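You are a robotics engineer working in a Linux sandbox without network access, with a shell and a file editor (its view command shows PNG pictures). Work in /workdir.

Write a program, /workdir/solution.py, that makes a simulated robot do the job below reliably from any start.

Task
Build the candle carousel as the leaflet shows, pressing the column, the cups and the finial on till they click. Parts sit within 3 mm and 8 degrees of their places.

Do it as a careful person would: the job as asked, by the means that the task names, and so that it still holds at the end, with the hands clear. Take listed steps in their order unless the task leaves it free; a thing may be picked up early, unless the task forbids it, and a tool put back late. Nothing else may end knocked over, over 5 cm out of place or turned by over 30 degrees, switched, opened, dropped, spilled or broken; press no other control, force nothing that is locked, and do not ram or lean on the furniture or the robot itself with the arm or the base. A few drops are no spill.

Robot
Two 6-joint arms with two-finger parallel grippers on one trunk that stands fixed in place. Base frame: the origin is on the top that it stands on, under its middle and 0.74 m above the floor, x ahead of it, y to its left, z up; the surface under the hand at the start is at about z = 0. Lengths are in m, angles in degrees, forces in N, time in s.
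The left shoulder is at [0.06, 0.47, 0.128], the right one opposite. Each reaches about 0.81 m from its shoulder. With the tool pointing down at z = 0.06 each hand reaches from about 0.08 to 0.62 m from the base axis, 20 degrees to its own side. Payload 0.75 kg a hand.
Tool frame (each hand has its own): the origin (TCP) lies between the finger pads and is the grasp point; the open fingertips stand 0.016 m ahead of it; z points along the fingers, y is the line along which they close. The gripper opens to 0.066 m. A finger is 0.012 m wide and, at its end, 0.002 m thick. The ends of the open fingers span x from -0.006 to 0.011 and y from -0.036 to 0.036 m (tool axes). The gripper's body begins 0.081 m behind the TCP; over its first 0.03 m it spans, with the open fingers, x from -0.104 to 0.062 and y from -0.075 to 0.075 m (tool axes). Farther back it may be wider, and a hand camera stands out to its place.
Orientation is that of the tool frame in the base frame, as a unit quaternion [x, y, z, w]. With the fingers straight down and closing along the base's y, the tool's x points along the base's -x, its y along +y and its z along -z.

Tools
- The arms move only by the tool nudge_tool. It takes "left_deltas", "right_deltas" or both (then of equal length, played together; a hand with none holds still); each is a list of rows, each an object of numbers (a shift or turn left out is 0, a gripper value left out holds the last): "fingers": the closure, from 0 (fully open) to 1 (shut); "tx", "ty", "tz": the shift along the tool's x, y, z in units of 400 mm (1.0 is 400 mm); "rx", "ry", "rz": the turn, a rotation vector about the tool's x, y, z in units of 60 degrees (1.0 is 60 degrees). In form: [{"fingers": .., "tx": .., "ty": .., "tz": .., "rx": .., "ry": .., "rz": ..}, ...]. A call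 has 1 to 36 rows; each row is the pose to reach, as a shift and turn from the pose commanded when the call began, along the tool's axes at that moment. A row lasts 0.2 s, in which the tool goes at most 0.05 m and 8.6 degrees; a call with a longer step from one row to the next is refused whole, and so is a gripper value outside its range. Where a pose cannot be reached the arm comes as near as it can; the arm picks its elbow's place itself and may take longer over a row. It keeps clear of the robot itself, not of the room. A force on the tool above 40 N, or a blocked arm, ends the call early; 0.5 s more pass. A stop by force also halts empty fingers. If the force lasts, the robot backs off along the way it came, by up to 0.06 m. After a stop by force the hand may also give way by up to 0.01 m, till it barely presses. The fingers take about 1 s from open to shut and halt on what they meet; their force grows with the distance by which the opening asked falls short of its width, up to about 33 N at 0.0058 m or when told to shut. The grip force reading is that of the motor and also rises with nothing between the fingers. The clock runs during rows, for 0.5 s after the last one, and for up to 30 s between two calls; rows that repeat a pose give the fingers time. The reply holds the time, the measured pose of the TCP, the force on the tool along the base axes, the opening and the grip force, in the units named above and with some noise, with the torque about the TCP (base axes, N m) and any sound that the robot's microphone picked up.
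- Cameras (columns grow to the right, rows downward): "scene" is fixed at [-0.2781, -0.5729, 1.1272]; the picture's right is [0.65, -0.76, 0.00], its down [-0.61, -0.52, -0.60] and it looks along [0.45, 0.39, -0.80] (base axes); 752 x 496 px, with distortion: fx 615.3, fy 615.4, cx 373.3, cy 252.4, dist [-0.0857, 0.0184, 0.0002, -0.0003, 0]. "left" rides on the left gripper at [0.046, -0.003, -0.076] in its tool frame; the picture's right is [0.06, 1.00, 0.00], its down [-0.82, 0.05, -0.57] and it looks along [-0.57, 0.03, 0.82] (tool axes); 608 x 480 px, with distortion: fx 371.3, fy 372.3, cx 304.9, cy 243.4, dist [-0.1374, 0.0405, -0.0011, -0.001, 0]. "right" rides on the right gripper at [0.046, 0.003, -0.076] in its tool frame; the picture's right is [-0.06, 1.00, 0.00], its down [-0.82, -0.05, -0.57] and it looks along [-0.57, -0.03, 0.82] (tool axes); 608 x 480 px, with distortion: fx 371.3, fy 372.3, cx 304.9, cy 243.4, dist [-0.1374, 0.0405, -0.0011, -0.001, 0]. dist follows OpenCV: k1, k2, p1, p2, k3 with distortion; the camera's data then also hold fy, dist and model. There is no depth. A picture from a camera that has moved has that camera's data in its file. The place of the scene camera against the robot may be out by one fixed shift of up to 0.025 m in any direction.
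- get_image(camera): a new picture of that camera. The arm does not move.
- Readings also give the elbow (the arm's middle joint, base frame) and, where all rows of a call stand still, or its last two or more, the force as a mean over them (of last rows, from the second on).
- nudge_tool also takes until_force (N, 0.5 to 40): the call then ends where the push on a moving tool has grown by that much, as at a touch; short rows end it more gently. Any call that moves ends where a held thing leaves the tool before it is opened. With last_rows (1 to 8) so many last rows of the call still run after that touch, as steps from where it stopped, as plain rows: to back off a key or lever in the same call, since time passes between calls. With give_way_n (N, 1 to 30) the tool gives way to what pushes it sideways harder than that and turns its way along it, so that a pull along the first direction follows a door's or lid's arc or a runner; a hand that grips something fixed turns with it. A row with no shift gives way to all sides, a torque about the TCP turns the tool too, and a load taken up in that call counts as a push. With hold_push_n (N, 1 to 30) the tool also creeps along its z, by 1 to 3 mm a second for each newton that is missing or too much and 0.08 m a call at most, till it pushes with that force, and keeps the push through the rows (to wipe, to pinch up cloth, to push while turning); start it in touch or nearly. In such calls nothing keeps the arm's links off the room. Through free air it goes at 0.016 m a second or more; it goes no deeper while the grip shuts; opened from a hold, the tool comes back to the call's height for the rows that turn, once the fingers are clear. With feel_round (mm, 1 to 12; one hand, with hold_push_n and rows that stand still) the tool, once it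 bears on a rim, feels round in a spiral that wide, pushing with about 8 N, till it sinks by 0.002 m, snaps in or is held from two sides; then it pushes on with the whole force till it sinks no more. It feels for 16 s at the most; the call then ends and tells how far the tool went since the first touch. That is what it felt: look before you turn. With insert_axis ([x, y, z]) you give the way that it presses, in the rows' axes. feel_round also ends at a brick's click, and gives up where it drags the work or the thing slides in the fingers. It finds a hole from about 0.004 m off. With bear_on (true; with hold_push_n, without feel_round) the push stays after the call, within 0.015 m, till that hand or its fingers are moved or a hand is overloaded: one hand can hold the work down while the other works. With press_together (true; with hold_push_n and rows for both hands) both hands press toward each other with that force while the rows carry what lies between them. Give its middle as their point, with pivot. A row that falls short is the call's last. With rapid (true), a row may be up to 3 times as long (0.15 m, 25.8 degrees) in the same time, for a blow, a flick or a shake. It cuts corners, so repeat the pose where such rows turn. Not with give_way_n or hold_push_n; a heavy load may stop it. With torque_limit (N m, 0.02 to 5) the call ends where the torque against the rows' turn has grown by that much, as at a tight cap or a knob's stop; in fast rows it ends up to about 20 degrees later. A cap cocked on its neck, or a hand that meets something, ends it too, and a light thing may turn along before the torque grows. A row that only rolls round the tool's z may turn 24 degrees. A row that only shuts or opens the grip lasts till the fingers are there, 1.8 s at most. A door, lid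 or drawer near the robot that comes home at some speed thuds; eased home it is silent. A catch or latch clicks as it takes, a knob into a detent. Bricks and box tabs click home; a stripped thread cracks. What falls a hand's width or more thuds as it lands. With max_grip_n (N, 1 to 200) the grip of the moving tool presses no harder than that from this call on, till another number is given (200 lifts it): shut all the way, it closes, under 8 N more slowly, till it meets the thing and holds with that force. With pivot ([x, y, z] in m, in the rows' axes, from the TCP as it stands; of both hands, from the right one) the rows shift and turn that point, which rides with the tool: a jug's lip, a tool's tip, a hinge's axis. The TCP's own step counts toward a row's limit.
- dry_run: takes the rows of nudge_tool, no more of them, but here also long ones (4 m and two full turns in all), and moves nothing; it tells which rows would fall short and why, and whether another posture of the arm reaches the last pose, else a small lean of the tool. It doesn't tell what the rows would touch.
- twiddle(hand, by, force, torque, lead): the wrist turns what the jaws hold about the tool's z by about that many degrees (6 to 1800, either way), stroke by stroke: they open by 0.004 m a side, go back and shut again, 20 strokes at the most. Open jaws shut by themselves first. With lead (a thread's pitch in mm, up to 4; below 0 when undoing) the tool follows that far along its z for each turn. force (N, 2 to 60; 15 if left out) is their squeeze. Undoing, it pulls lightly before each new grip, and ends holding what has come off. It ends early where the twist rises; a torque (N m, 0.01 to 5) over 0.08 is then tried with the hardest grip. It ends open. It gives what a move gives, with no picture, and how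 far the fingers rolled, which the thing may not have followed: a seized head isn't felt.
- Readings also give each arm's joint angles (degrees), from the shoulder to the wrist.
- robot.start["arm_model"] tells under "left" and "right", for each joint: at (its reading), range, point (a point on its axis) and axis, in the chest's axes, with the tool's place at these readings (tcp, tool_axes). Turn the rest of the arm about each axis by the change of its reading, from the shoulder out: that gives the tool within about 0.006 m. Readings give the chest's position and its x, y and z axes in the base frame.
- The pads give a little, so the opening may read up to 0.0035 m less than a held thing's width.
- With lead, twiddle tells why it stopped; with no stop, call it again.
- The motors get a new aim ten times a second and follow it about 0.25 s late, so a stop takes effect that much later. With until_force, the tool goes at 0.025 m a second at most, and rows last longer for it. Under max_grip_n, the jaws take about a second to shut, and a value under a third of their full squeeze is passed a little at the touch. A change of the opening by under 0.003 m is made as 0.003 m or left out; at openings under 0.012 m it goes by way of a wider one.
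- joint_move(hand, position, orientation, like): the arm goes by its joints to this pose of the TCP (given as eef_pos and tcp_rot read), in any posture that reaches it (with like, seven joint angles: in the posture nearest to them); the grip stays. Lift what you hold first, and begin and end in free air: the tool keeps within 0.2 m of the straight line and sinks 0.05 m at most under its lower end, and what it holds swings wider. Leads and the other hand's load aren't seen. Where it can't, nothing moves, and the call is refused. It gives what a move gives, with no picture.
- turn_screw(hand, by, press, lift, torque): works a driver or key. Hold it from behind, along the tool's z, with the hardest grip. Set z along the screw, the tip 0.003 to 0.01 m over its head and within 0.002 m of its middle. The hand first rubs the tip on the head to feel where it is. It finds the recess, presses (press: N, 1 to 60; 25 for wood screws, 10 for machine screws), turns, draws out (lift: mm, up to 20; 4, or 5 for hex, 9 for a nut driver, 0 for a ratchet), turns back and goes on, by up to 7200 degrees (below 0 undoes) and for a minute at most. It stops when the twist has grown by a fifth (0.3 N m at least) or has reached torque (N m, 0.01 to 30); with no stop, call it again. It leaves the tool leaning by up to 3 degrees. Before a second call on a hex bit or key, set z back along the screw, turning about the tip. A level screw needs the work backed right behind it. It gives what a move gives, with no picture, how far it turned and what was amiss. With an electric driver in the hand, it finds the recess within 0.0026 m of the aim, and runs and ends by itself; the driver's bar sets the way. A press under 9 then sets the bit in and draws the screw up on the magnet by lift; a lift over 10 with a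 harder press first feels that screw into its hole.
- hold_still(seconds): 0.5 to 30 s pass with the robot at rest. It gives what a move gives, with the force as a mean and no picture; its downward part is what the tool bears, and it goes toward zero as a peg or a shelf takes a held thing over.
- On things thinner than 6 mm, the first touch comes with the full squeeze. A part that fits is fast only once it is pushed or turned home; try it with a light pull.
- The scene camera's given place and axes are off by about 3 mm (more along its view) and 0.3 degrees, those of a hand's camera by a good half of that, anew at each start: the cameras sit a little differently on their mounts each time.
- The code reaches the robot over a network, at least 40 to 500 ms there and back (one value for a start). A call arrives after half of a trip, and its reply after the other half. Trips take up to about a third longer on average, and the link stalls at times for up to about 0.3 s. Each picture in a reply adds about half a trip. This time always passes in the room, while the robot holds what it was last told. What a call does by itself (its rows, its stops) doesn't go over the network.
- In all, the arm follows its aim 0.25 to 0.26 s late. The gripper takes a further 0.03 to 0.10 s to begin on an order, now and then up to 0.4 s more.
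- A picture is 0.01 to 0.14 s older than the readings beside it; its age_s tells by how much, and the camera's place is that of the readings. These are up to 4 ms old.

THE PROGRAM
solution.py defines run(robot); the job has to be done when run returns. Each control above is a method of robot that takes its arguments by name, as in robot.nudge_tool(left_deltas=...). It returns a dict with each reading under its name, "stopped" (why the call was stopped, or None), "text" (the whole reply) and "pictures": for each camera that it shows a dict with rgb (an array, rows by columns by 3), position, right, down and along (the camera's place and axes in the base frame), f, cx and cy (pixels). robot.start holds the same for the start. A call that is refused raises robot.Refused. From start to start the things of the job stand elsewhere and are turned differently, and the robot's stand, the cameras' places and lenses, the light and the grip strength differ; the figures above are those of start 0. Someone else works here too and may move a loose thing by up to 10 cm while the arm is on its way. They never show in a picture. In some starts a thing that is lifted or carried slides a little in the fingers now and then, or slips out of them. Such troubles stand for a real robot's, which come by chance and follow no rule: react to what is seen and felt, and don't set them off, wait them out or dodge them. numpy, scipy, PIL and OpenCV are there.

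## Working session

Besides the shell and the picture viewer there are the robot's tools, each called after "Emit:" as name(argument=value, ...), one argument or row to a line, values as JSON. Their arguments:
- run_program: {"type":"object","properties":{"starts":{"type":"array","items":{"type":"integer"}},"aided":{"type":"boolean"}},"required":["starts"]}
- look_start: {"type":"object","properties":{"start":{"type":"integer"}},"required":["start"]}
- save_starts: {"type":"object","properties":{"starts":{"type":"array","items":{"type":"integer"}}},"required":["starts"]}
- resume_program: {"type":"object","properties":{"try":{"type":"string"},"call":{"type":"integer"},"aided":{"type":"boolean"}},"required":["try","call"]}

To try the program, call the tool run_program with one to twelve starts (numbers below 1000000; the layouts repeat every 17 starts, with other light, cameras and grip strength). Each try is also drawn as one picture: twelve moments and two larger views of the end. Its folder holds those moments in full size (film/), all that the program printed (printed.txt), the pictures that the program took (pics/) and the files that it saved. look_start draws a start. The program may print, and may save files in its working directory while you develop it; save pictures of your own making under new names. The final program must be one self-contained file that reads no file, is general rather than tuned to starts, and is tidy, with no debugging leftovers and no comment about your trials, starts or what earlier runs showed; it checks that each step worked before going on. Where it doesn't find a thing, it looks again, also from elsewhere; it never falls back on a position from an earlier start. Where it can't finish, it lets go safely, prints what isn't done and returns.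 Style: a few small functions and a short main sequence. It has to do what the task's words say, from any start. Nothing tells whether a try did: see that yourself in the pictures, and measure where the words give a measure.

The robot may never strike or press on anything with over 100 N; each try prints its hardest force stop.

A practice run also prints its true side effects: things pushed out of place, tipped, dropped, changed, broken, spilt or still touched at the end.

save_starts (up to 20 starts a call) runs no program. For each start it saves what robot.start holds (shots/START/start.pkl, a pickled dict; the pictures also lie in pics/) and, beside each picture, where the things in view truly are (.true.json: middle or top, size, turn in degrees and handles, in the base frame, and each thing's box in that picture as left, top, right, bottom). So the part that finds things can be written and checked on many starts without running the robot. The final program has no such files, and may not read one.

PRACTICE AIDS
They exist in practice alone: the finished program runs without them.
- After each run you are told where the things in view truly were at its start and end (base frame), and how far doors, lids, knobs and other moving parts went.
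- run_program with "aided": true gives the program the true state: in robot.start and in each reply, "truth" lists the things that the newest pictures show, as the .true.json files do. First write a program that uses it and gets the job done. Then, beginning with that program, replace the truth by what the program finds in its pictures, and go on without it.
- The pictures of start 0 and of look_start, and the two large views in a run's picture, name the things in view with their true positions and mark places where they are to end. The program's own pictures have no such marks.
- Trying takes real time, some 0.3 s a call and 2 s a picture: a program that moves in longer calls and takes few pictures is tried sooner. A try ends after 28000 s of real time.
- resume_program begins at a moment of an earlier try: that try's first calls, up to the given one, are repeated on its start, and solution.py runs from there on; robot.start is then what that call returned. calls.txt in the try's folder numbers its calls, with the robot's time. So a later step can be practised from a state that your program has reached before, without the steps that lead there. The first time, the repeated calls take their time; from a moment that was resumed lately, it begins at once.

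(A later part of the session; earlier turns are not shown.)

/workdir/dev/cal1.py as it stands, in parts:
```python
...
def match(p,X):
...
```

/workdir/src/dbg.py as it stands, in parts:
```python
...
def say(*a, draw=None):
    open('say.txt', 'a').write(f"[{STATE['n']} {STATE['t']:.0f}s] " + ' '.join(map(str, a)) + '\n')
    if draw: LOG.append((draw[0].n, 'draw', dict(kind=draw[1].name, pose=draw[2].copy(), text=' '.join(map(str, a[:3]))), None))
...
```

Emit:
run_program(
  starts=[358,359,360,361,363,364,366,367,368,369,370,373],
)

```text
start 358: the program ran to its end; ended at 1764 s after 1025 calls; force stops 0; side effects: none; picture: runs/025_start358/film.png
truly, at the start (base frame, m): star base middle [0.337, 0.008, 0.03], turned -90.0 degrees; carousel candle middle [0.303, 0.371, 0.059], turned -90.0 degrees; carousel candle middle [0.303, 0.327, 0.059], turned -90.0 degrees; carousel candle middle [0.303, 0.283, 0.059], turned -90.0 degrees; carousel candle middle [0.303, 0.239, 0.059], turned -90.0 degrees; carousel candle middle [0.303, 0.195, 0.059], turned -90.0 degrees; fan hub middle [0.468, -0.127, 0.033], turned -90.0 degrees; fan vane middle [0.443, 0.37, 0.041], turned 0.0 degrees; fan vane middle [0.443, 0.308, 0.041], turned 0.0 degrees; fan vane middle [0.443, 0.246, 0.041], turned 0.0 degrees; fan vane middle [0.443, -0.23, 0.041], turned 0.0 degrees; fan vane middle [0.443, -0.292, 0.041], turned 0.0 degrees; fan vane middle [0.443, -0.354, 0.041], turned 0.0 degrees; centre column middle [0.43, 0.163, 0.027], turned -169.0 degrees; candle cup middle [0.176, -0.21, 0.015], turned 82.0 degrees; candle cup middle [0.34, -0.145, 0.027], turned -49.0 degrees
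truly, at the end (base frame, m): star base middle [0.337, 0.008, 0.03], turned -90.0 degrees; carousel candle middle [0.26, -0.041, 0.086], turned -52.0 degrees; carousel candle middle [0.26, 0.058, 0.086], turned -75.0 degrees; carousel candle middle [0.353, 0.088, 0.086], turned -40.0 degrees; carousel candle middle [0.412, 0.008, 0.086], turned -134.0 degrees; carousel candle middle [0.354, -0.072, 0.086], turned -66.0 degrees; fan hub middle [0.328, 0.008, 0.207], turned -152.0 degrees; fan vane middle [0.331, 0.079, 0.203], turned 88.0 degrees; fan vane middle [0.391, 0.042, 0.202], turned 28.0 degrees; fan vane middle [0.268, 0.046, 0.207], turned 148.0 degrees; fan vane middle [0.326, -0.063, 0.208], turned -92.0 degrees; fan vane middle [0.388, -0.029, 0.204], turned -32.0 degrees; fan vane middle [0.265, -0.025, 0.209], turned -152.0 degrees; centre column middle [0.328, 0.008, 0.124], turned 42.0 degrees; candle cup middle [0.354, 0.088, 0.049], turned 37.0 degrees; candle cup middle [0.26, 0.058, 0.049], turned -74.0 degrees
Setback: the right arm does not reach that far
The carousel is built.

start 359: the program ran to its end; ended at 1821 s after 1091 calls; force stops 0; side effects: none; picture: runs/025_start359/film.png
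truly, at the start (base frame, m): star base middle [0.337, -0.042, 0.03], turned -90.0 degrees; carousel candle middle [0.303, 0.321, 0.059], turned -90.0 degrees; carousel candle middle [0.303, 0.277, 0.059], turned -90.0 degrees; carousel candle middle [0.303, 0.233, 0.059], turned -90.0 degrees; carousel candle middle [0.303, 0.189, 0.059], turned -90.0 degrees; carousel candle middle [0.303, 0.145, 0.059], turned -90.0 degrees; fan hub middle [0.468, -0.177, 0.033], turned -90.0 degrees; fan vane middle [0.443, 0.32, 0.041], turned 0.0 degrees; fan vane middle [0.443, 0.258, 0.041], turned 0.0 degrees; fan vane middle [0.443, 0.196, 0.041], turned 0.0 degrees; fan vane middle [0.443, -0.28, 0.041], turned 0.0 degrees; fan vane middle [0.443, -0.342, 0.041], turned 0.0 degrees; fan vane middle [0.443, -0.404, 0.041], turned 0.0 degrees; centre column middle [0.481, 0.14, 0.027], turned 65.0 degrees; candle cup middle [0.267, -0.249, 0.027], turned 56.0 degrees; candle cup middle [0.346, -0.205, 0.027], turned -139.0 degrees
truly, at the end (base frame, m): star base middle [0.337, -0.042, 0.03], turned -90.0 degrees; carousel candle middle [0.26, -0.092, 0.086], turned 11.0 degrees; carousel candle middle [0.26, 0.008, 0.086], turned 125.0 degrees; carousel candle middle [0.354, 0.038, 0.086], turned -91.0 degrees; carousel candle middle [0.354, -0.122, 0.086], turned 18.0 degrees; fan hub middle [0.328, -0.042, 0.207], turned 150.0 degrees; fan vane middle [0.389, -0.078, 0.203], turned -30.0 degrees; fan vane middle [0.39, -0.007, 0.202], turned 30.0 degrees; fan vane middle [0.441, 0.196, 0.041], turned 1.0 degrees; fan vane middle [0.329, 0.029, 0.205], turned 90.0 degrees; fan vane middle [0.328, -0.113, 0.207], turned -90.0 degrees; fan vane middle [0.267,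 -0.006, 0.208], turned 150.0 degrees; centre column middle [0.328, -0.042, 0.124], turned 42.0 degrees; candle cup middle [0.354, -0.122, 0.049], turned -134.0 degrees; candle cup middle [0.26, 0.007, 0.049], turned 62.0 degrees; candle cup middle [0.354, 0.038, 0.049], turned -8.0 degrees
Setback: a vane is not where it was
Setback: a vane is not where it was
Setback: a vane is not where it was
Setback: a vane is not where it was
Setback: a vane is not where it was
Setback: a vane is not where it was
Setback: a vane is not where it was
Setback: a vane is not where it was
Not fitted: vane, finial

start 360: the program ran to its end; ended at 1709 s after 1086 calls; force stops 0; side effects: none; picture: runs/025_start360/film.png
truly, at the start (base frame, m): star base middle [0.287, -0.092, 0.03], turned -90.0 degrees; carousel candle middle [0.253, 0.227, 0.059], turned -90.0 degrees; carousel candle middle [0.253, 0.183, 0.059], turned -90.0 degrees; carousel candle middle [0.253, 0.139, 0.059], turned -90.0 degrees; carousel candle middle [0.253, 0.095, 0.059], turned -90.0 degrees; fan hub middle [0.418, -0.227, 0.033], turned -90.0 degrees; fan vane middle [0.393, 0.27, 0.041], turned 0.0 degrees; fan vane middle [0.393, 0.208, 0.041], turned 0.0 degrees; fan vane middle [0.393, 0.146, 0.041], turned 0.0 degrees; fan vane middle [0.393, -0.33, 0.041], turned 0.0 degrees; fan vane middle [0.393, -0.392, 0.041], turned 0.0 degrees; fan vane middle [0.393, -0.454, 0.041], turned 0.0 degrees; centre column middle [0.372, 0.051, 0.027], turned -28.0 degrees; candle cup middle [0.192, -0.277, 0.027], turned -25.0 degrees; candle cup middle [0.28, -0.279, 0.027], turned 92.0 degrees; candle cup middle [0.199, -0.336, 0.027], turned 92.0 degrees
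truly, at the end (base frame, m): star base middle [0.287, -0.09, 0.03], turned -90.0 degrees; carousel candle middle [0.361, -0.091, 0.087], turned -43.0 degrees; carousel candle middle [0.304, -0.01, 0.087], turned 167.0 degrees; carousel candle middle [0.209, -0.041, 0.086], turned -64.0 degrees; carousel candle middle [0.209, -0.139, 0.086], turned -67.0 degrees; carousel candle middle [0.303, -0.171, 0.086], turned -177.0 degrees; fan hub middle [0.278, -0.091, 0.207], turned -104.0 degrees; fan vane middle [0.209, -0.11, 0.206], turned -164.0 degrees; fan vane middle [0.346, -0.071, 0.205], turned 16.0 degrees; fan vane middle [0.295, -0.022, 0.207], turned 76.0 degrees; fan vane middle [0.329, -0.14, 0.204], turned -44.0 degrees; fan vane middle [0.226, -0.041, 0.208], turned 136.0 degrees; fan vane middle [0.26, -0.16, 0.204], turned -104.0 degrees; centre column middle [0.277, -0.09, 0.124], turned -179.0 degrees; candle cup middle [0.304, -0.01, 0.049], turned -72.0 degrees; candle cup middle [0.209, -0.139, 0.049], turned -174.0 degrees
Setback: a cup is not where it was
The carousel is built.

start 361: the program ran to its end; ended at 1690 s after 970 calls; force stops 0; side effects: none; picture: runs/025_start361/film.png
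truly, at the start (base frame, m): star base middle [0.337, 0.008, 0.03], turned -90.0 degrees; carousel candle middle [0.303, 0.371, 0.059], turned -90.0 degrees; carousel candle middle [0.303, 0.327, 0.059], turned -90.0 degrees; carousel candle middle [0.303, 0.283, 0.059], turned -90.0 degrees; carousel candle middle [0.303, 0.239, 0.059], turned -90.0 degrees; carousel candle middle [0.303, 0.195, 0.059], turned -90.0 degrees; fan hub middle [0.468, -0.127, 0.033], turned -90.0 degrees; fan vane middle [0.443, 0.37, 0.041], turned 0.0 degrees; fan vane middle [0.443, 0.308, 0.041], turned 0.0 degrees; fan vane middle [0.443, 0.246, 0.041], turned 0.0 degrees; fan vane middle [0.443, -0.23, 0.041], turned 0.0 degrees; fan vane middle [0.443, -0.292, 0.041], turned 0.0 degrees; fan vane middle [0.443, -0.354, 0.041], turned 0.0 degrees; centre column middle [0.477, 0.173, 0.027], turned -120.0 degrees; candle cup middle [0.183, -0.247, 0.015], turned 64.0 degrees; candle cup middle [0.381, -0.163, 0.027], turned 5.0 degrees
truly, at the end (base frame, m): star base middle [0.337, 0.008, 0.03], turned -90.0 degrees; carousel candle middle [0.411, 0.008, 0.086], turned 25.0 degrees; carousel candle middle [0.26, -0.042, 0.087], turned 86.0 degrees; carousel candle middle [0.259, 0.057, 0.087], turned 43.0 degrees; carousel candle middle [0.353, -0.073, 0.086], turned -24.0 degrees; fan hub middle [0.327, 0.008, 0.207], turned -92.0 degrees; fan vane middle [0.39, 0.041, 0.208], turned 28.0 degrees; fan vane middle [0.33, 0.079, 0.205], turned 88.0 degrees; fan vane middle [0.265, -0.025, 0.204], turned -152.0 degrees; fan vane middle [0.388, -0.03, 0.209], turned -32.0 degrees; fan vane middle [0.267, 0.046, 0.203], turned 148.0 degrees; fan vane middle [0.325, -0.063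, 0.207], turned -92.0 degrees; centre column middle [0.328, 0.008, 0.124], turned 38.0 degrees; candle cup middle [0.354, -0.072, 0.049], turned 69.0 degrees; candle cup middle [0.26, -0.042, 0.049], turned 148.0 degrees; candle cup middle [0.412, 0.008, 0.049], turned -84.0 degrees
The carousel is built.

start 363: the program ran to its end; ended at 2915 s after 1566 calls; force stops 0; side effects: carousel vane is still touched; carousel vane is still touched; carousel vane is still touched; picture: runs/025_start363/film.png
truly, at the start (base frame, m): star base middle [0.337, 0.108, 0.03], turned -90.0 degrees; carousel candle middle [0.303, 0.471, 0.059], turned -90.0 degrees; carousel candle middle [0.303, 0.427, 0.059], turned -90.0 degrees; carousel candle middle [0.303, 0.383, 0.059], turned -90.0 degrees; carousel candle middle [0.303, 0.339, 0.059], turned -90.0 degrees; carousel candle middle [0.303, 0.295, 0.059], turned -90.0 degrees; fan hub middle [0.468, -0.027, 0.033], turned -90.0 degrees; fan vane middle [0.443, 0.47, 0.041], turned 0.0 degrees; fan vane middle [0.443, 0.408, 0.041], turned 0.0 degrees; fan vane middle [0.443, 0.346, 0.041], turned 0.0 degrees; fan vane middle [0.443, -0.13, 0.041], turned 0.0 degrees; fan vane middle [0.443, -0.192, 0.041], turned 0.0 degrees; fan vane middle [0.443, -0.254, 0.041], turned 0.0 degrees; centre column middle [0.494, 0.269, 0.027], turned 82.0 degrees; candle cup middle [0.187, -0.179, 0.018], turned 22.0 degrees; candle cup middle [0.323, -0.115, 0.027], turned -90.0 degrees
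truly, at the end (base frame, m): star base middle [0.337, 0.108, 0.03], turned -90.0 degrees; carousel candle middle [0.26, 0.158, 0.086], turned 40.0 degrees; carousel candle middle [0.354, 0.188, 0.086], turned -72.0 degrees; carousel candle middle [0.26, 0.059, 0.086], turned -49.0 degrees; carousel candle middle [0.412, 0.108, 0.086], turned -167.0 degrees; carousel candle middle [0.354, 0.029, 0.086], turned -5.0 degrees; fan hub middle [0.223, 0.492, 0.049], turned -72.0 degrees; fan vane middle [0.204, 0.547, 0.013], turned -140.0 degrees; fan vane middle [0.166, 0.505, 0.087], turned 167.0 degrees; fan vane middle [0.269, 0.469, 0.234], turned 1.0 degrees; fan vane middle [0.491, -0.083, 0.025], turned -79.0 degrees; fan vane middle [0.186, 0.44, 0.076], turned -127.0 degrees; fan vane middle [0.247, 0.426, 0.041], turned -69.0 degrees; centre column middle [0.328, 0.108, 0.124], turned 49.0 degrees; candle cup middle [0.412, 0.108, 0.049], turned -72.0 degrees; candle cup middle [0.354, 0.188, 0.049], turned -94.0 degrees
Setback: a cup is not where it was
Setback: no hand can bring a vane to its seat
Setback: no hand can bring a vane to its seat
Setback: a vane is not where it was
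Setback: a vane is not where it was
Setback: no hand can bring a vane to its seat
Setback: no hand can bring a vane to its seat
Setback: the hub is not where it was
Setback: the hub is not where it was
Setback: the vane cannot be set down as it is held
Setback: the vane cannot be set down as it is held
Setback: the vane cannot be set down as it is held
Not fitted: hub, vane, vane, vane, vane, vane, vane, finial

start 364: the program ran to its end; ended at 2096 s after 1251 calls; force stops 0; side effects: none; picture: runs/025_start364/film.png
truly, at the start (base frame, m): star base middle [0.337, -0.042, 0.03], turned -90.0 degrees; carousel candle middle [0.303, 0.321, 0.059], turned -90.0 degrees; carousel candle middle [0.303, 0.277, 0.059], turned -90.0 degrees; carousel candle middle [0.303, 0.233, 0.059], turned -90.0 degrees; carousel candle middle [0.303, 0.189, 0.059], turned -90.0 degrees; carousel candle middle [0.303, 0.145, 0.059], turned -90.0 degrees; fan hub middle [0.468, -0.177, 0.033], turned -90.0 degrees; fan vane middle [0.443, 0.32, 0.041], turned 0.0 degrees; fan vane middle [0.443, 0.258, 0.041], turned 0.0 degrees; fan vane middle [0.443, 0.196, 0.041], turned 0.0 degrees; fan vane middle [0.443, -0.28, 0.041], turned 0.0 degrees; fan vane middle [0.443, -0.342, 0.041], turned 0.0 degrees; fan vane middle [0.443, -0.404, 0.041], turned 0.0 degrees; centre column middle [0.454, 0.118, 0.027], turned -135.0 degrees; candle cup middle [0.317, -0.21, 0.027], turned -4.0 degrees; candle cup middle [0.246, -0.41, 0.027], turned 37.0 degrees
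truly, at the end (base frame, m): star base middle [0.337, -0.042, 0.03], turned -90.0 degrees; carousel candle middle [0.412, -0.042, 0.086], turned -36.0 degrees; carousel candle middle [0.26, 0.008, 0.086], turned 19.0 degrees; carousel candle middle [0.261, -0.091, 0.086], turned 57.0 degrees; carousel candle middle [0.353, -0.122, 0.087], turned -10.0 degrees; fan hub middle [0.329, -0.042, 0.207], turned -154.0 degrees; fan vane middle [0.387, -0.082, 0.203], turned -34.0 degrees; fan vane middle [0.392, -0.01, 0.202], turned 26.0 degrees; fan vane middle [0.445, 0.196, 0.041], turned 0.0 degrees; fan vane middle [0.324, -0.113, 0.206], turned -94.0 degrees; fan vane middle [0.334, 0.029, 0.205], turned 86.0 degrees; fan vane middle [0.269, -0.002, 0.208], turned 146.0 degrees; centre column middle [0.328, -0.042, 0.124], turned 49.0 degrees; candle cup middle [0.26, -0.091, 0.049], turned -52.0 degrees; candle cup middle [0.26, 0.007, 0.049], turned -27.0 degrees; candle cup middle [0.354, -0.122, 0.049], turned 89.0 degrees
Setback: a cup is not where it was
Setback: no cup is to be seen
Setback: a vane is not where it was
Setback: a vane is not where it was
Setback: a vane is not where it was
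Setback: a vane is not where it was
Setback: a vane is not where it was
Setback: a vane is not where it was
Setback: a vane is not where it was
Setback: a vane is not where it was
Not fitted: vane, finial

start 366: the program ran to its end; ended at 2006 s after 1264 calls; force stops 0; side effects: none; picture: runs/025_start366/film.png
truly, at the start (base frame, m): star base middle [0.337, 0.008, 0.03], turned -90.0 degrees; carousel candle middle [0.303, 0.371, 0.059], turned -90.0 degrees; carousel candle middle [0.303, 0.327, 0.059], turned -90.0 degrees; carousel candle middle [0.303, 0.283, 0.059], turned -90.0 degrees; carousel candle middle [0.303, 0.239, 0.059], turned -90.0 degrees; carousel candle middle [0.303, 0.195, 0.059], turned -90.0 degrees; fan hub middle [0.468, -0.127, 0.033], turned -90.0 degrees; fan vane middle [0.443, 0.37, 0.041], turned 0.0 degrees; fan vane middle [0.443, 0.308, 0.04], turned 0.0 degrees; fan vane middle [0.443, 0.246, 0.041], turned 0.0 degrees; fan vane middle [0.443, -0.23, 0.041], turned 0.0 degrees; fan vane middle [0.443, -0.292, 0.041], turned 0.0 degrees; fan vane middle [0.443, -0.354, 0.041], turned 0.0 degrees; centre column middle [0.392, 0.185, 0.026], turned 61.0 degrees; candle cup middle [0.188, -0.258, 0.015], turned -130.0 degrees; candle cup middle [0.323, -0.215, 0.027], turned -90.0 degrees
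truly, at the end (base frame, m): star base middle [0.337, 0.008, 0.03], turned -90.0 degrees; carousel candle middle [0.26, -0.042, 0.086], turned 63.0 degrees; carousel candle middle [0.259, 0.057, 0.086], turned -78.0 degrees; carousel candle middle [0.353, 0.088, 0.086], turned 160.0 degrees; carousel candle middle [0.411, 0.008, 0.086], turned -145.0 degrees; fan hub middle [0.328, 0.007, 0.207], turned 19.0 degrees; fan vane middle [0.382, -0.039, 0.205], turned -40.0 degrees; fan vane middle [0.395, 0.031, 0.208], turned 19.0 degrees; fan vane middle [0.341, 0.077, 0.209], turned 79.0 degrees; fan vane middle [0.314, -0.062, 0.203], turned -101.0 degrees; fan vane middle [0.274, 0.054, 0.206], turned 139.0 degrees; fan vane middle [0.261, -0.016, 0.203], turned -161.0 degrees; centre column middle [0.328, 0.008, 0.124], turned 60.0 degrees; candle cup middle [0.26, -0.042, 0.049], turned 139.0 degrees; candle cup middle [0.354, -0.072, 0.049], turned 47.0 degrees; candle cup middle [0.412, 0.008, 0.049], turned -88.0 degrees
Setback: the vane does not go into its seat
Setback: the right arm fell short: stopped in row 1 (right hand): the held thing left the tool; the commanded pose is now the measured one
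Setback: the left arm fell short: stopped in row 1 (left hand): the held thing left the tool; the commanded pose is now the measured one
The carousel is built.

start 367: the program ran to its end; ended at 1909 s after 1164 calls; force stops 0; side effects: none; picture: runs/025_start367/film.png
truly, at the start (base frame, m): star base middle [0.337, 0.008, 0.03], turned -90.0 degrees; carousel candle middle [0.303, 0.371, 0.059], turned -90.0 degrees; carousel candle middle [0.303, 0.327, 0.059], turned -90.0 degrees; carousel candle middle [0.303, 0.283, 0.059], turned -90.0 degrees; carousel candle middle [0.303, 0.239, 0.059], turned -90.0 degrees; carousel candle middle [0.303, 0.195, 0.059], turned -90.0 degrees; fan hub middle [0.468, -0.127, 0.033], turned -90.0 degrees; fan vane middle [0.443, 0.37, 0.041], turned 0.0 degrees; fan vane middle [0.443, 0.308, 0.041], turned 0.0 degrees; fan vane middle [0.443, 0.246, 0.041], turned 0.0 degrees; fan vane middle [0.443, -0.23, 0.041], turned 0.0 degrees; fan vane middle [0.443, -0.292, 0.041], turned 0.0 degrees; fan vane middle [0.443, -0.354, 0.041], turned 0.0 degrees; centre column middle [0.481, 0.027, 0.027], turned -117.0 degrees; candle cup middle [0.168, -0.237, 0.015], turned -73.0 degrees; candle cup middle [0.365, -0.168, 0.027], turned -7.0 degrees
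truly, at the end (base frame, m): star base middle [0.337, 0.009, 0.03], turned -91.0 degrees; carousel candle middle [0.258, -0.039, 0.087], turned -63.0 degrees; carousel candle middle [0.354, 0.089, 0.086], turned 156.0 degrees; carousel candle middle [0.26, 0.06, 0.087], turned -175.0 degrees; carousel candle middle [0.412, 0.009, 0.087], turned 165.0 degrees; carousel candle middle [0.353, -0.071, 0.086], turned -21.0 degrees; fan hub middle [0.327, 0.009, 0.207], turned -145.0 degrees; fan vane middle [0.321, 0.08, 0.202], turned 95.0 degrees; fan vane middle [0.263, 0.039, 0.203], turned 156.0 degrees; fan vane middle [0.385, 0.051, 0.205], turned 35.0 degrees; fan vane middle [0.392, -0.02, 0.208], turned -25.0 degrees; fan vane middle [0.269, -0.032, 0.207], turned -144.0 degrees; fan vane middle [0.334, -0.062, 0.209], turned -85.0 degrees; centre column middle [0.327, 0.009, 0.124], turned -160.0 degrees; candle cup middle [0.412, 0.008, 0.049], turned -167.0 degrees; candle cup middle [0.26, 0.059, 0.049], turned 15.0 degrees
Setback: the star base is not where it was
Setback: the finial did not stay in its seat
The carousel is built.

start 368: the program ran to its end; ended at 2128 s after 1311 calls; force stops 0; side effects: none; picture: runs/025_start368/film.png
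truly, at the start (base frame, m): star base middle [0.337, 0.008, 0.03], turned -90.0 degrees; carousel candle middle [0.303, 0.371, 0.059], turned -90.0 degrees; carousel candle middle [0.303, 0.327, 0.059], turned -90.0 degrees; carousel candle middle [0.303, 0.283, 0.059], turned -90.0 degrees; carousel candle middle [0.303, 0.239, 0.059], turned -90.0 degrees; carousel candle middle [0.303, 0.195, 0.059], turned -90.0 degrees; fan hub middle [0.468, -0.127, 0.033], turned -90.0 degrees; fan vane middle [0.443, 0.37, 0.041], turned 0.0 degrees; fan vane middle [0.443, 0.308, 0.04], turned 0.0 degrees; fan vane middle [0.443, 0.246, 0.041], turned 0.0 degrees; fan vane middle [0.443, -0.23, 0.041], turned 0.0 degrees; fan vane middle [0.443, -0.292, 0.041], turned 0.0 degrees; fan vane middle [0.443, -0.354, 0.041], turned 0.0 degrees; centre column middle [0.4, 0.18, 0.026], turned 70.0 degrees; candle cup middle [0.294, -0.141, 0.027], turned 18.0 degrees; candle cup middle [0.323, -0.215, 0.027], turned -90.0 degrees
truly, at the end (base frame, m): star base middle [0.337, 0.008, 0.03], turned -90.0 degrees; carousel candle middle [0.259, 0.058, 0.086], turned -14.0 degrees; carousel candle middle [0.353, 0.088, 0.086], turned 179.0 degrees; carousel candle middle [0.411, 0.008, 0.086], turned 158.0 degrees; carousel candle middle [0.259, -0.041, 0.086], turned 167.0 degrees; carousel candle middle [0.353, -0.072, 0.086], turned -125.0 degrees; fan hub middle [0.328, 0.007, 0.207], turned -156.0 degrees; fan vane middle [0.385, -0.034, 0.204], turned -36.0 degrees; fan vane middle [0.393, 0.037, 0.207], turned 24.0 degrees; fan vane middle [0.335, 0.078, 0.209], turned 84.0 degrees; fan vane middle [0.263, -0.022, 0.204], turned -156.0 degrees; fan vane middle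 [0.27, 0.049, 0.208], turned 144.0 degrees; fan vane middle [0.32, -0.063, 0.202], turned -96.0 degrees; centre column middle [0.328, 0.008, 0.124], turned 60.0 degrees; candle cup middle [0.259, -0.041, 0.049], turned 71.0 degrees; candle cup middle [0.26, 0.057, 0.049], turned 115.0 degrees
Setback: no candle is to be seen
Setback: a candle is not where it was
Setback: the finial does not go into its seat
The carousel is built.

start 369: the program ran to its end; ended at 3986 s after 1959 calls; force stops 0; side effects: none; picture: runs/025_start369/film.png
truly, at the start (base frame, m): star base middle [0.337, 0.008, 0.03], turned -90.0 degrees; carousel candle middle [0.303, 0.371, 0.059], turned -90.0 degrees; carousel candle middle [0.303, 0.327, 0.059], turned -90.0 degrees; carousel candle middle [0.303, 0.283, 0.059], turned -90.0 degrees; carousel candle middle [0.303, 0.239, 0.059], turned -90.0 degrees; carousel candle middle [0.303, 0.195, 0.059], turned -90.0 degrees; fan hub middle [0.468, -0.127, 0.033], turned -90.0 degrees; fan vane middle [0.443, 0.37, 0.041], turned 0.0 degrees; fan vane middle [0.443, 0.308, 0.041], turned 0.0 degrees; fan vane middle [0.443, 0.246, 0.041], turned 0.0 degrees; fan vane middle [0.443, -0.23, 0.041], turned 0.0 degrees; fan vane middle [0.443, -0.292, 0.04], turned 0.0 degrees; fan vane middle [0.443, -0.354, 0.041], turned 0.0 degrees; centre column middle [0.484, 0.172, 0.027], turned -110.0 degrees; candle cup middle [0.32, -0.184, 0.027], turned 95.0 degrees; candle cup middle [0.178, -0.129, 0.015], turned -47.0 degrees
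truly, at the end (base frame, m): star base middle [0.337, 0.008, 0.03], turned -90.0 degrees; carousel candle middle [0.412, 0.009, 0.086], turned 12.0 degrees; carousel candle middle [0.354, 0.088, 0.086], turned 176.0 degrees; carousel candle middle [0.26, -0.042, 0.086], turned -99.0 degrees; carousel candle middle [0.261, 0.057, 0.087], turned -121.0 degrees; carousel candle middle [0.354, -0.072, 0.086], turned -12.0 degrees; fan hub middle [0.328, 0.008, 0.207], turned -152.0 degrees; fan vane middle [0.391, 0.042, 0.204], turned 28.0 degrees; fan vane middle [0.268, 0.046, 0.204], turned 148.0 degrees; fan vane middle [0.331, 0.079, 0.202], turned 88.0 degrees; fan vane middle [0.388, -0.029, 0.207], turned -32.0 degrees; fan vane middle [0.325, -0.063, 0.209], turned -92.0 degrees; fan vane middle [0.265, -0.024, 0.208], turned -152.0 degrees; centre column middle [0.328, 0.008, 0.124], turned 42.0 degrees; candle cup middle [0.412, 0.008, 0.049], turned 131.0 degrees; candle cup middle [0.26, -0.042, 0.049], turned -79.0 degrees
Setback: the left arm fell short: stopped in row 2 (left hand): the held thing left the tool; the commanded pose is now the measured one
Setback: no finial is to be seen
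Setback: no finial is to be seen
Setback: no finial is to be seen
Setback: no finial is to be seen
Setback: no finial is to be seen
Setback: no finial is to be seen
Setback: no finial is to be seen
Not fitted: finial

start 370: the program ran to its end; ended at 3353 s after 1767 calls; force stops 0; side effects: none; picture: runs/025_start370/film.png
truly, at the start (base frame, m): star base middle [0.337, 0.008, 0.03], turned -90.0 degrees; carousel candle middle [0.303, 0.371, 0.059], turned -90.0 degrees; carousel candle middle [0.303, 0.327, 0.059], turned -90.0 degrees; carousel candle middle [0.303, 0.283, 0.059], turned -90.0 degrees; carousel candle middle [0.303, 0.239, 0.059], turned -90.0 degrees; carousel candle middle [0.303, 0.195, 0.059], turned -90.0 degrees; fan hub middle [0.468, -0.127, 0.033], turned -90.0 degrees; fan vane middle [0.443, 0.37, 0.041], turned 0.0 degrees; fan vane middle [0.443, 0.308, 0.041], turned 0.0 degrees; fan vane middle [0.443, 0.246, 0.041], turned 0.0 degrees; fan vane middle [0.443, -0.23, 0.041], turned 0.0 degrees; fan vane middle [0.443, -0.354, 0.041], turned 0.0 degrees; centre column middle [0.494, 0.134, 0.027], turned 80.0 degrees; candle cup middle [0.191, -0.276, 0.015], turned -148.0 degrees; candle cup middle [0.385, -0.141, 0.027], turned 21.0 degrees; candle cup middle [0.165, -0.061, 0.015], turned 89.0 degrees
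truly, at the end (base frame, m): star base middle [0.337, 0.007, 0.03], turned -90.0 degrees; carousel candle middle [0.412, 0.007, 0.087], turned 21.0 degrees; carousel candle middle [0.259, 0.057, 0.087], turned -124.0 degrees; carousel candle middle [0.26, -0.042, 0.086], turned 127.0 degrees; carousel candle middle [0.354, -0.072, 0.086], turned -136.0 degrees; fan hub middle [0.328, 0.007, 0.207], turned -157.0 degrees; fan vane middle [0.393, 0.035, 0.207], turned 23.0 degrees; fan vane middle [0.336, 0.078, 0.207], turned 83.0 degrees; fan vane middle [0.27, 0.049, 0.206], turned 143.0 degrees; fan vane middle [0.32, -0.064, 0.204], turned -97.0 degrees; fan vane middle [0.385, -0.036, 0.206], turned -37.0 degrees; fan vane middle [0.262, -0.021, 0.204], turned -157.0 degrees; centre column middle [0.328, 0.007, 0.124], turned 48.0 degrees; candle cup middle [0.26, -0.042, 0.049], turned -158.0 degrees; candle cup middle [0.354, 0.087, 0.049], turned -155.0 degrees; candle cup middle [0.412, 0.007, 0.049], turned -13.0 degrees
Setback: the finial did not stay in its seat
Setback: the finial did not stay in its seat
Setback: the finial did not stay in its seat
Setback: the finial did not stay in its seat
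Setback: no finial is to be seen
Setback: no finial is to be seen
Setback: no finial is to be seen
The carousel is built.

start 373: the program ran to its end; ended at 1594 s after 1063 calls; force stops 0; side effects: none; picture: runs/025_start373/film.png
truly, at the start (base frame, m): star base middle [0.337, 0.008, 0.03], turned -90.0 degrees; carousel candle middle [0.303, 0.371, 0.059], turned -90.0 degrees; carousel candle middle [0.303, 0.327, 0.059], turned -90.0 degrees; carousel candle middle [0.303, 0.283, 0.059], turned -90.0 degrees; carousel candle middle [0.303, 0.239, 0.059], turned -90.0 degrees; carousel candle middle [0.303, 0.195, 0.059], turned -90.0 degrees; fan hub middle [0.468, -0.127, 0.033], turned -90.0 degrees; fan vane middle [0.443, 0.37, 0.041], turned 0.0 degrees; fan vane middle [0.443, 0.308, 0.041], turned 0.0 degrees; fan vane middle [0.443, 0.246, 0.041], turned 0.0 degrees; fan vane middle [0.443, -0.23, 0.041], turned 0.0 degrees; fan vane middle [0.443, -0.292, 0.041], turned 0.0 degrees; fan vane middle [0.443, -0.354, 0.041], turned 0.0 degrees; centre column middle [0.498, 0.064, 0.024], turned -31.0 degrees; candle cup middle [0.185, -0.13, 0.015], turned 159.0 degrees; candle cup middle [0.323, -0.215, 0.027], turned -90.0 degrees
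truly, at the end (base frame, m): star base middle [0.337, 0.008, 0.03], turned -90.0 degrees; carousel candle middle [0.26, 0.058, 0.086], turned -108.0 degrees; carousel candle middle [0.354, 0.088, 0.086], turned -68.0 degrees; carousel candle middle [0.412, 0.008, 0.086], turned 28.0 degrees; carousel candle middle [0.26, -0.04, 0.087], turned -59.0 degrees; carousel candle middle [0.354, -0.072, 0.086], turned -152.0 degrees; fan hub middle [0.328, 0.008, 0.207], turned -151.0 degrees; fan vane middle [0.39, 0.043, 0.206], turned 29.0 degrees; fan vane middle [0.328, 0.079, 0.204], turned 89.0 degrees; fan vane middle [0.266, 0.044, 0.204], turned 150.0 degrees; fan vane middle [0.389, -0.028, 0.207], turned -31.0 degrees; fan vane middle [0.327, -0.063, 0.207], turned -90.0 degrees; fan vane middle [0.266, -0.027, 0.205], turned -150.0 degrees; centre column middle [0.328, 0.008, 0.124], turned 167.0 degrees; candle cup middle [0.354, 0.088, 0.049], turned 28.0 degrees; candle cup middle [0.26, -0.041, 0.049], turned 77.0 degrees
Setback: the right hand does not get to its place
Setback: the finial did not stay in its seat
The carousel is built.
```

```bash
cd /workdir; cat > st <<'EOF'
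#!/usr/bin/env python3
"""st run [kind]: insertion statistics"""
import sys,re,glob,collections
tot=collections.defaultdict(list)
for d in sorted(glob.glob(f'/workdir/runs/{sys.argv[1]}*')):
  line=collections.defaultdict(str)
  for l in open(d+'/say.txt'):
    m=re.match(r'\[(\d+) \d+s\] (.*)',l)
    if not m: continue
    n,t=int(m[1]),m[2]; nums=lambda s:[float(x) for x in re.findall(r'-?\d+\.?\d*',s)]
    if t.startswith('end'): end=nums(t); ck=t.split()[-1]=='True'
    if t.startswith('touch'):
        w=t.split(); ok=w[2]=='True'; line[w[1]]+='+' if ok else '-'; tot[w[1]].append((ok,end))
        if sys.argv[2:]==[w[1]] and (not ok or len(sys.argv)>3): print(d[-3:],n,w[2],end,ck)
  print(d[-3:],' '.join(f'{k[:3]} {v}' for k,v in line.items()))
import numpy as np
np.set_printoptions(precision=1,suppress=True)
for k,v in tot.items():
    g=np.array([e for ok,e in v if ok]); print(k,len(g),'of',len(v),'xy rms',np.sqrt((g[:,:2]**2).sum(1).mean()).round(1),'z',np.percentile(g[:,2],[0,10,50,90,100]),'F',np.percentile(g[:,3],[0,50,100]))
EOF
chmod +x st; ./st 025 vane
```

```text
358 col + cup -+-++++ can +++++ hub + van ++++++ fin +
359 733 False [0.3, 0.5, 17.1, 8.0] False
359 748 False [1.0, 0.4, 17.2, 7.0] False
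359 853 False [-0.6, 0.2, 15.4, 8.2] False
359 col + cup +++++ can +++++ hub + van +--++-++
360 747 False [0.5, -0.8, 14.1, 7.5] False
360 765 False [0.0, -1.5, 15.4, 7.8] False
360 col + cup +--++++ can +++++ hub + van --++++++ fin +
361 665 False [0.0, -1.1, 14.1, 8.4] False
361 836 False [1.0, 0.2, 14.0, 6.8] False
361 col + cup +++++ can +++++ hub + van -++++-++ fin +
363 col + cup +++++ can -+++++ hub + van ++++++
364 851 False [0.3, -0.3, 13.4, 2.8] False
364 868 False [-1.1, 2.3, 11.0, 1.3] False
364 col + cup +++++ can +++-+--+ hub + van --+++++
366 701 False [0.1, 0.4, 16.8, 7.5] False
366 715 False [-0.7, -0.0, 18.3, 7.8] False
366 729 False [-0.3, 0.2, 18.0, 7.6] False
366 743 False [-0.3, 0.1, 18.2, 8.9] False
366 758 False [-0.9, 0.6, 17.9, 9.1] False
366 773 False [-0.6, 0.6, 17.8, 8.5] False
366 785 False [-0.2, 1.9, 17.7, 6.9] False
366 860 False [-0.0, -0.3, 17.6, 6.5] False
366 875 False [-0.5, -0.9, 15.7, 2.1] False
366 935 False [-1.1, 1.0, 16.9, 1.6] False
366 952 False [0.9, 0.0, 17.5, 3.6] False
366 col + cup +++++ can +++-++ hub + van -------+--+--++++ fin +---+
367 col + cup -++++--+ can +++++ hub + van ++++++ fin ++
368 994 False [0.8, -1.6, 14.7, 6.6] False
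368 col + cup +++++ can +++++ hub + van +++-+++ fin --------+
369 col + cup +++++ can +++++ hub + van ++++++ fin ----+
370 col + cup +++++ can +++++ hub + van ++++++ fin --++-++-+
373 col + cup +++++ can +++++ hub + van ++++++ fin ++
column 12 of 12 xy rms 1.0 z [0.2 0.6 1.8 2.9 3.1] F [10.6 15.2 19.7]
cup 60 of 67 xy rms 1.1 z [-3.8 -2.1 -0.2  1.1  2.3] F [10.5 16.9 32.9]
candle 60 of 65 xy rms 1.1 z [-2.9 -1.2 -0.4  0.8  2.8] F [ 2.   8.7 15.8]
hub 12 of 12 xy rms 0.7 z [-2.  -1.6 -1.2  0.2  0.5] F [3.  6.  9.6]
vane 70 of 91 xy rms 1.6 z [-2.7 -1.6 -0.1  1.3  2.2] F [-0.1  6.7 10.9]
finial 16 of 35 xy rms 1.1 z [-0.8 -0.6  0.2  0.9  0.9] F [2.9 6.8 8.9]
```

```bash
cd /workdir; stat -c '%y %z %n' solution.py runs/025_start358 runs/025_start373 runs/025_start369/say.txt runs/024_start340 runs/020_start340 runs/020_start355 | sed -E 's/\.[0-9]+ \+0000//g'; ./sy 025_start359 1000 1091 "down|examine|host" | cut -c1-140 | head -14; ./sy 025_start364 1130 1251 "down|examine|host" | cut -c1-140 | head -8
```

```text
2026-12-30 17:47:14 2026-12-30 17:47:14 solution.py
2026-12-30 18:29:10 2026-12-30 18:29:10 runs/025_start358
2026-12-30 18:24:57 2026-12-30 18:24:57 runs/025_start373
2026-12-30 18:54:46 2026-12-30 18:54:46 runs/025_start369/say.txt
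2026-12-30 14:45:52 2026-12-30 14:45:52 runs/024_start340
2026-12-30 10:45:16 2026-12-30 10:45:16 runs/020_start340
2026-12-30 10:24:46 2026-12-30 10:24:46 runs/020_start355
1003 refit vane 0.00 0.00 [0 0 0] [409 195 39] t1.3@-4 y0.5
1003 SETBACK a vane is not where it was
1017 search [0.4 0.2 0] 0 [] ['[408 195 40] t0.8@23 y0.6']
1020 search [0.4 0.2 0] 3 [] ['[408 195 41] t1.6@1 y0.6']
1020 MOVE vane left from [408 195 41] t1.6@1 y0.6 to [307 -57 206] t0.6@-79 y-150 True lean 30
1024 refit vane 0.00 0.00 [0 0 0] [408 195 41] t1.6@1 y0.6
1024 SETBACK a vane is not where it was
1040 search [0.4 0.2 0] 0 [] ['[408 195 42] t1.6@-1 y0.6']
1042 search [0.4 0.2 0] 3 [] ['[409 195 38] t1.4@5 y0.8']
1042 MOVE vane left from [409 195 38] t1.4@5 y0.8 to [308 -58 206] t0.4@-35 y-150 True lean 30
1045 refit vane 0.00 0.00 [0 0 0] [409 195 38] t1.4@5 y0.8
1045 SETBACK a vane is not where it was
1061 search [0.4 0.2 0] 0 [] ['[408 195 41] t1.2@3 y0.6']
1063 search [0.4 0.2 0] 3 [] ['[409 195 39] t1.3@11 y0.8']
1131 search [0.4 0.2 0] 3 [] ['[401 192 40] t1.2@-1 y-1.0']
1131 MOVE vane left from [401 192 40] t1.2@-1 y-1.0 to [295 -59 206] t0.6@-59 y-154 True lean 30
1135 refit vane 0.00 0.00 [0 0 0] [401 192 40] t1.2@-1 y-1.0
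1135 SETBACK a vane is not where it was
1151 search [0.4 0.2 0] 0 [] ['[401 192 41] t1.4@16 y-0.9']
1154 search [0.4 0.2 0] 3 [] ['[401 192 41] t1.8@5 y-0.9']
1154 MOVE vane left from [401 192 41] t1.8@5 y-0.9 to [294 -58 205] t1.4@-82 y-154 True lean 30
1158 refit vane 0.00 0.00 [0 0 0] [401 192 41] t1.8@5 y-0.9
```

```bash
cd /workdir; for s in 366 367 368 369 370 373; do echo == $s; n=$(grep -n "MOVE finial.*True" runs/025_start$s/say.txt | head -1 | sed -E 's/.*:\[([0-9]+) .*/\1/'); ./sy 025_start$s $n 3000 "" "MOVE|^end|regrip|SETB|snap|examine finial|hover" | cut -c1-100 | awk '{printf "%s | ", $0} /^[0-9]+ (end|SETB)/{print ""}' | sed -E 's/hover (\[[^]]*\])[^|]*/\1/; s/MOVE finial (left|right) from ([^t]*t[0-9]+)[^|]*lean/\1 \2/' | cut -c1-170 | head -22; done
```

```text
== 366
1099 right [268 -210 12] t0 30 | 1120 [0 0]| 1134 end [-0.6 -0.3 0.2] 2.9 False | 
1141 regrip [0 0.5 0.9] 0.0124 | 1142 SETBACK the right arm fell short: stopped in row 1 (right hand): the held thing left the tool | 
1157 examine finial 0.99 0.99 [0.5 -0.2 1.2] 1.0 | 1157 left [329 8.8 223] t3 30 | 1178 [0 0]| 1187 end [0.1 -0.1 5.5] 7.1 False | 
1192 [1.5 -0.5]| 1201 end [0.5 0.9 6.8] 5.6 False | 
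1206 [-0.5 2]| 1214 end [0.2 0.6 6.6] 4.0 False | 
1218 [-1.5 -1.5]| 1233 end [0.7 0.2 0.1] 3.7 False | 
1239 regrip [0.9 -0.6 0.9] 0.0124 | 1240 stopped in row 1 (left hand): the held thing left the tool | 1240 SETBACK the left arm fell short: stopped in row 1 (left hand): 
== 367
1032 left [494 116 11] t0 30 | 1053 [0 0]| 1065 end [1.4 0.2 0.9] 7.6 False | 
1071 regrip [-0.3 -0.2 6.2] 0.0 | 1078 end [-4.8 -1.7 -7.2] 5.5 False | 
1083 examine finial 1.00 0.99 [2.9 -1.4 1] 4.6 | 1083 SETBACK the finial did not stay in its seat | 
1095 examine finial 0.86 0.89 [-0.4 -0.1 0.9] 2.0 | 1095 left [335 7.7 222] t1 30 | 1117 [0 0]| 1129 end [-0.1 -0.8 0.9] 7.1 False | 
1135 regrip [0.9 -0.1 1.1] 0.0132 | 1143 ['heard: snap'] | 1143 end [-0.1 -0.1 2.6] 14 True | 
== 368
1105 left [384 147 21] t84 60 | 1123 [0 0]| 1131 end [-0.6 -0.7 7.2] 8.4 False | 
1135 [1 0.5]| 1144 end [0 -0.5 7.1] 8.9 False | 
1148 [-1 2]| 1156 end [-0 -0.6 7.1] 5.5 False | 
1161 [1 -2]| 1171 end [-0.5 -0 6.8] 8.4 False | 
1176 [2.5 1]| 1188 end [0.1 -0.5 7.5] 6.2 False | 
1199 [-2 -2]| 1207 end [-0.7 -0.6 7] 8.4 False | 
1218 [0.5 3]| 1229 end [0.8 -0.2 7.2] 5.9 False | 
1230 SETBACK the finial does not go into its seat | 
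1241 examine finial 0.26 0.89 [0.3 0 -1.1] 1.6 | 1256 [0 0]| 1263 end [-0 -0.2 6.8] 7.6 False | 
1268 [-0.5 -1.5]| 1279 end [-0.7 -1 0] 5.6 False | 
1286 regrip [0.2 -0 1.7] 0.0123 | 1290 ['heard: snap'] | 1290 end [-0.4 0.2 2.1] 10 True | 
== 369
903 left [370 170 21] t81 60 | 924 [0 0]| 933 end [0.8 0.1 6.7] 6.8 False | 
938 [-1.5 0]| 946 end [0.8 0.4 6.6] 5.5 False | 
951 [-0.5 -2]| 958 end [-0.9 0.4 7.3] 4.6 False | 
962 [0.5 2.5]| 970 end [0.7 0.5 6.9] 6.2 False | 
974 [2.5 -1]| 989 end [0.9 0.1 -0.1] 5.9 False | 
997 SETBACK the left arm fell short: stopped in row 2 (left hand): the held thing left the tool | 
1011 examine finial 0.35 0.98 [0.2 -2.2 -0.3] 0.9 | 1199 SETBACK no finial is to be seen | 
1208 examine finial 0.29 0.94 [7.6 0.5 0.4] 2.4 | 1321 SETBACK no finial is to be seen | 
1335 examine finial 0.37 0.95 [0.2 -1.3 -1.3] 3.6 | 1448 SETBACK no finial is to be seen | 
1458 examine finial 0.30 0.97 [1.6 2.4 -1] 0.6 | 1577 SETBACK no finial is to be seen | 
1585 examine finial 0.33 0.99 [6.5 2.6 1.4] 2.1 | 1699 SETBACK no finial is to be seen | 
1710 examine finial 0.25 0.82 [1.2 -0.6 -1.8] 1.1 | 1826 SETBACK no finial is to be seen | 
1836 examine finial 0.35 0.95 [5.9 0 -0.4] 2.9 | 1952 SETBACK no finial is to be seen | 
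== 370
901 left [406 145 20] t82 60 | 923 [0 0]| 933 end [0.6 -0.5 7.8] 6.8 False | 
937 [-1 0.5]| 947 end [0.8 -0.8 7.5] 6.8 False | 
951 [-0.5 -2]| 961 end [-1 -0.1 0.7] 6.5 False | 
966 regrip [-2.7 -1.7 10] 0.0 | 980 end [-0.4 -0.2 2.4] 32 False | 
985 examine finial 1.00 0.72 [-0.8 -1.4 -0] 1.9 | 985 SETBACK the finial did not stay in its seat | 
996 examine finial 0.83 0.85 [0.1 -0.2 1.2] 0.4 | 996 left [327 4.6 221] t0 30 | 1024 [0 0]| 1034 end [0.8 0 0.9] 6.3 False | 
1040 regrip [-1.6 -0.7 5.2] 0.0 | 1047 end [-7.7 -3.3 -9] 4.2 False | 
1052 examine finial 0.99 0.97 [2.4 -0.7 0.8] 3.4 | 1052 SETBACK the finial did not stay in its seat | 
1061 examine finial 0.98 0.94 [0.1 -0 0.9] 1.1 | 1061 right [329 5.8 221] t1 45 | 1081 [0 0]| 1091 end [1.4 0.2 6.3] 7.6 False | 
1095 [-0.5 0.5]| 1110 end [1.7 1 -0.5] 7.5 False | 
1117 regrip [1 0.9 2.2] 0.0 | 1134 end [0.8 1.8 -2.5] 32 False | 
1139 examine finial 0.96 0.99 [-0.8 -0.5 -0.5] 4.6 | 1139 SETBACK the finial did not stay in its seat | 
1150 examine finial 0.93 0.68 [0.5 -0.1 0.8] 2.6 | 1150 right [327 5.1 221] t2  | 1170 [0 0]| 1181 end [0.8 -0.1 0.9] 3.5 False | 
1187 regrip [5.5 -1.2 4.5] 0.0 | 1205 end [2.9 -2.8 -6.3] 32 False | 
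1210 examine finial 0.31 0.98 [1.5 -0.3 0.3] 2.8 | 1210 SETBACK the finial did not stay in its seat | 
1221 examine finial 0.48 0.97 [-4.9 -2.5 1.3] 0.6 | 1411 SETBACK no finial is to be seen | 
1421 examine finial 0.56 0.98 [-1.4 -3.5 1.9] 10 | 1542 SETBACK no finial is to be seen | 
1549 examine finial 0.49 0.94 [-4.4 -2.3 1.2] 2.6 | 1667 SETBACK no finial is to be seen | 
1681 examine finial 0.67 0.96 [-4.5 -1.7 1.9] 3.3 | 1681 right [321 3.4 222] t5 | 1702 [0 0]| 1713 end [0.1 -0.5 4.8] 5.1 False | 
1724 [1 -1]| 1735 end [0.1 1.1 0.1] 6.3 False | 
1740 regrip [0.3 0.4 0.7] 0.0144 | 1750 ['heard: snap'] | 1750 end [-1.5 -0.4 2.2] 19 True | 
== 373
927 left [439 142 21] t82 -60 | 947 [0 0]| 962 end [1 -0.6 -0.8] 7.9 False | 
967 regrip [0 0.3 5.4] 0.0087 | 982 end [0.8 0.2 1.7] 35 False | 
987 examine finial 0.99 0.99 [0.6 -0.3 -0.3] 0.4 | 987 SETBACK the finial did not stay in its seat | 
999 examine finial 0.94 0.71 [0.1 -0.2 1] 0.8 | 999 left [330 15 221] t2 30 | 1020 [0 0]| 1031 end [0.8 -0.1 0.3] 8.3 False | 
1036 regrip [0.5 -1 1.7] 0.0136 | 1043 ['heard: snap'] | 1043 end [0.4 0.6 2.3] 16 True | 
```

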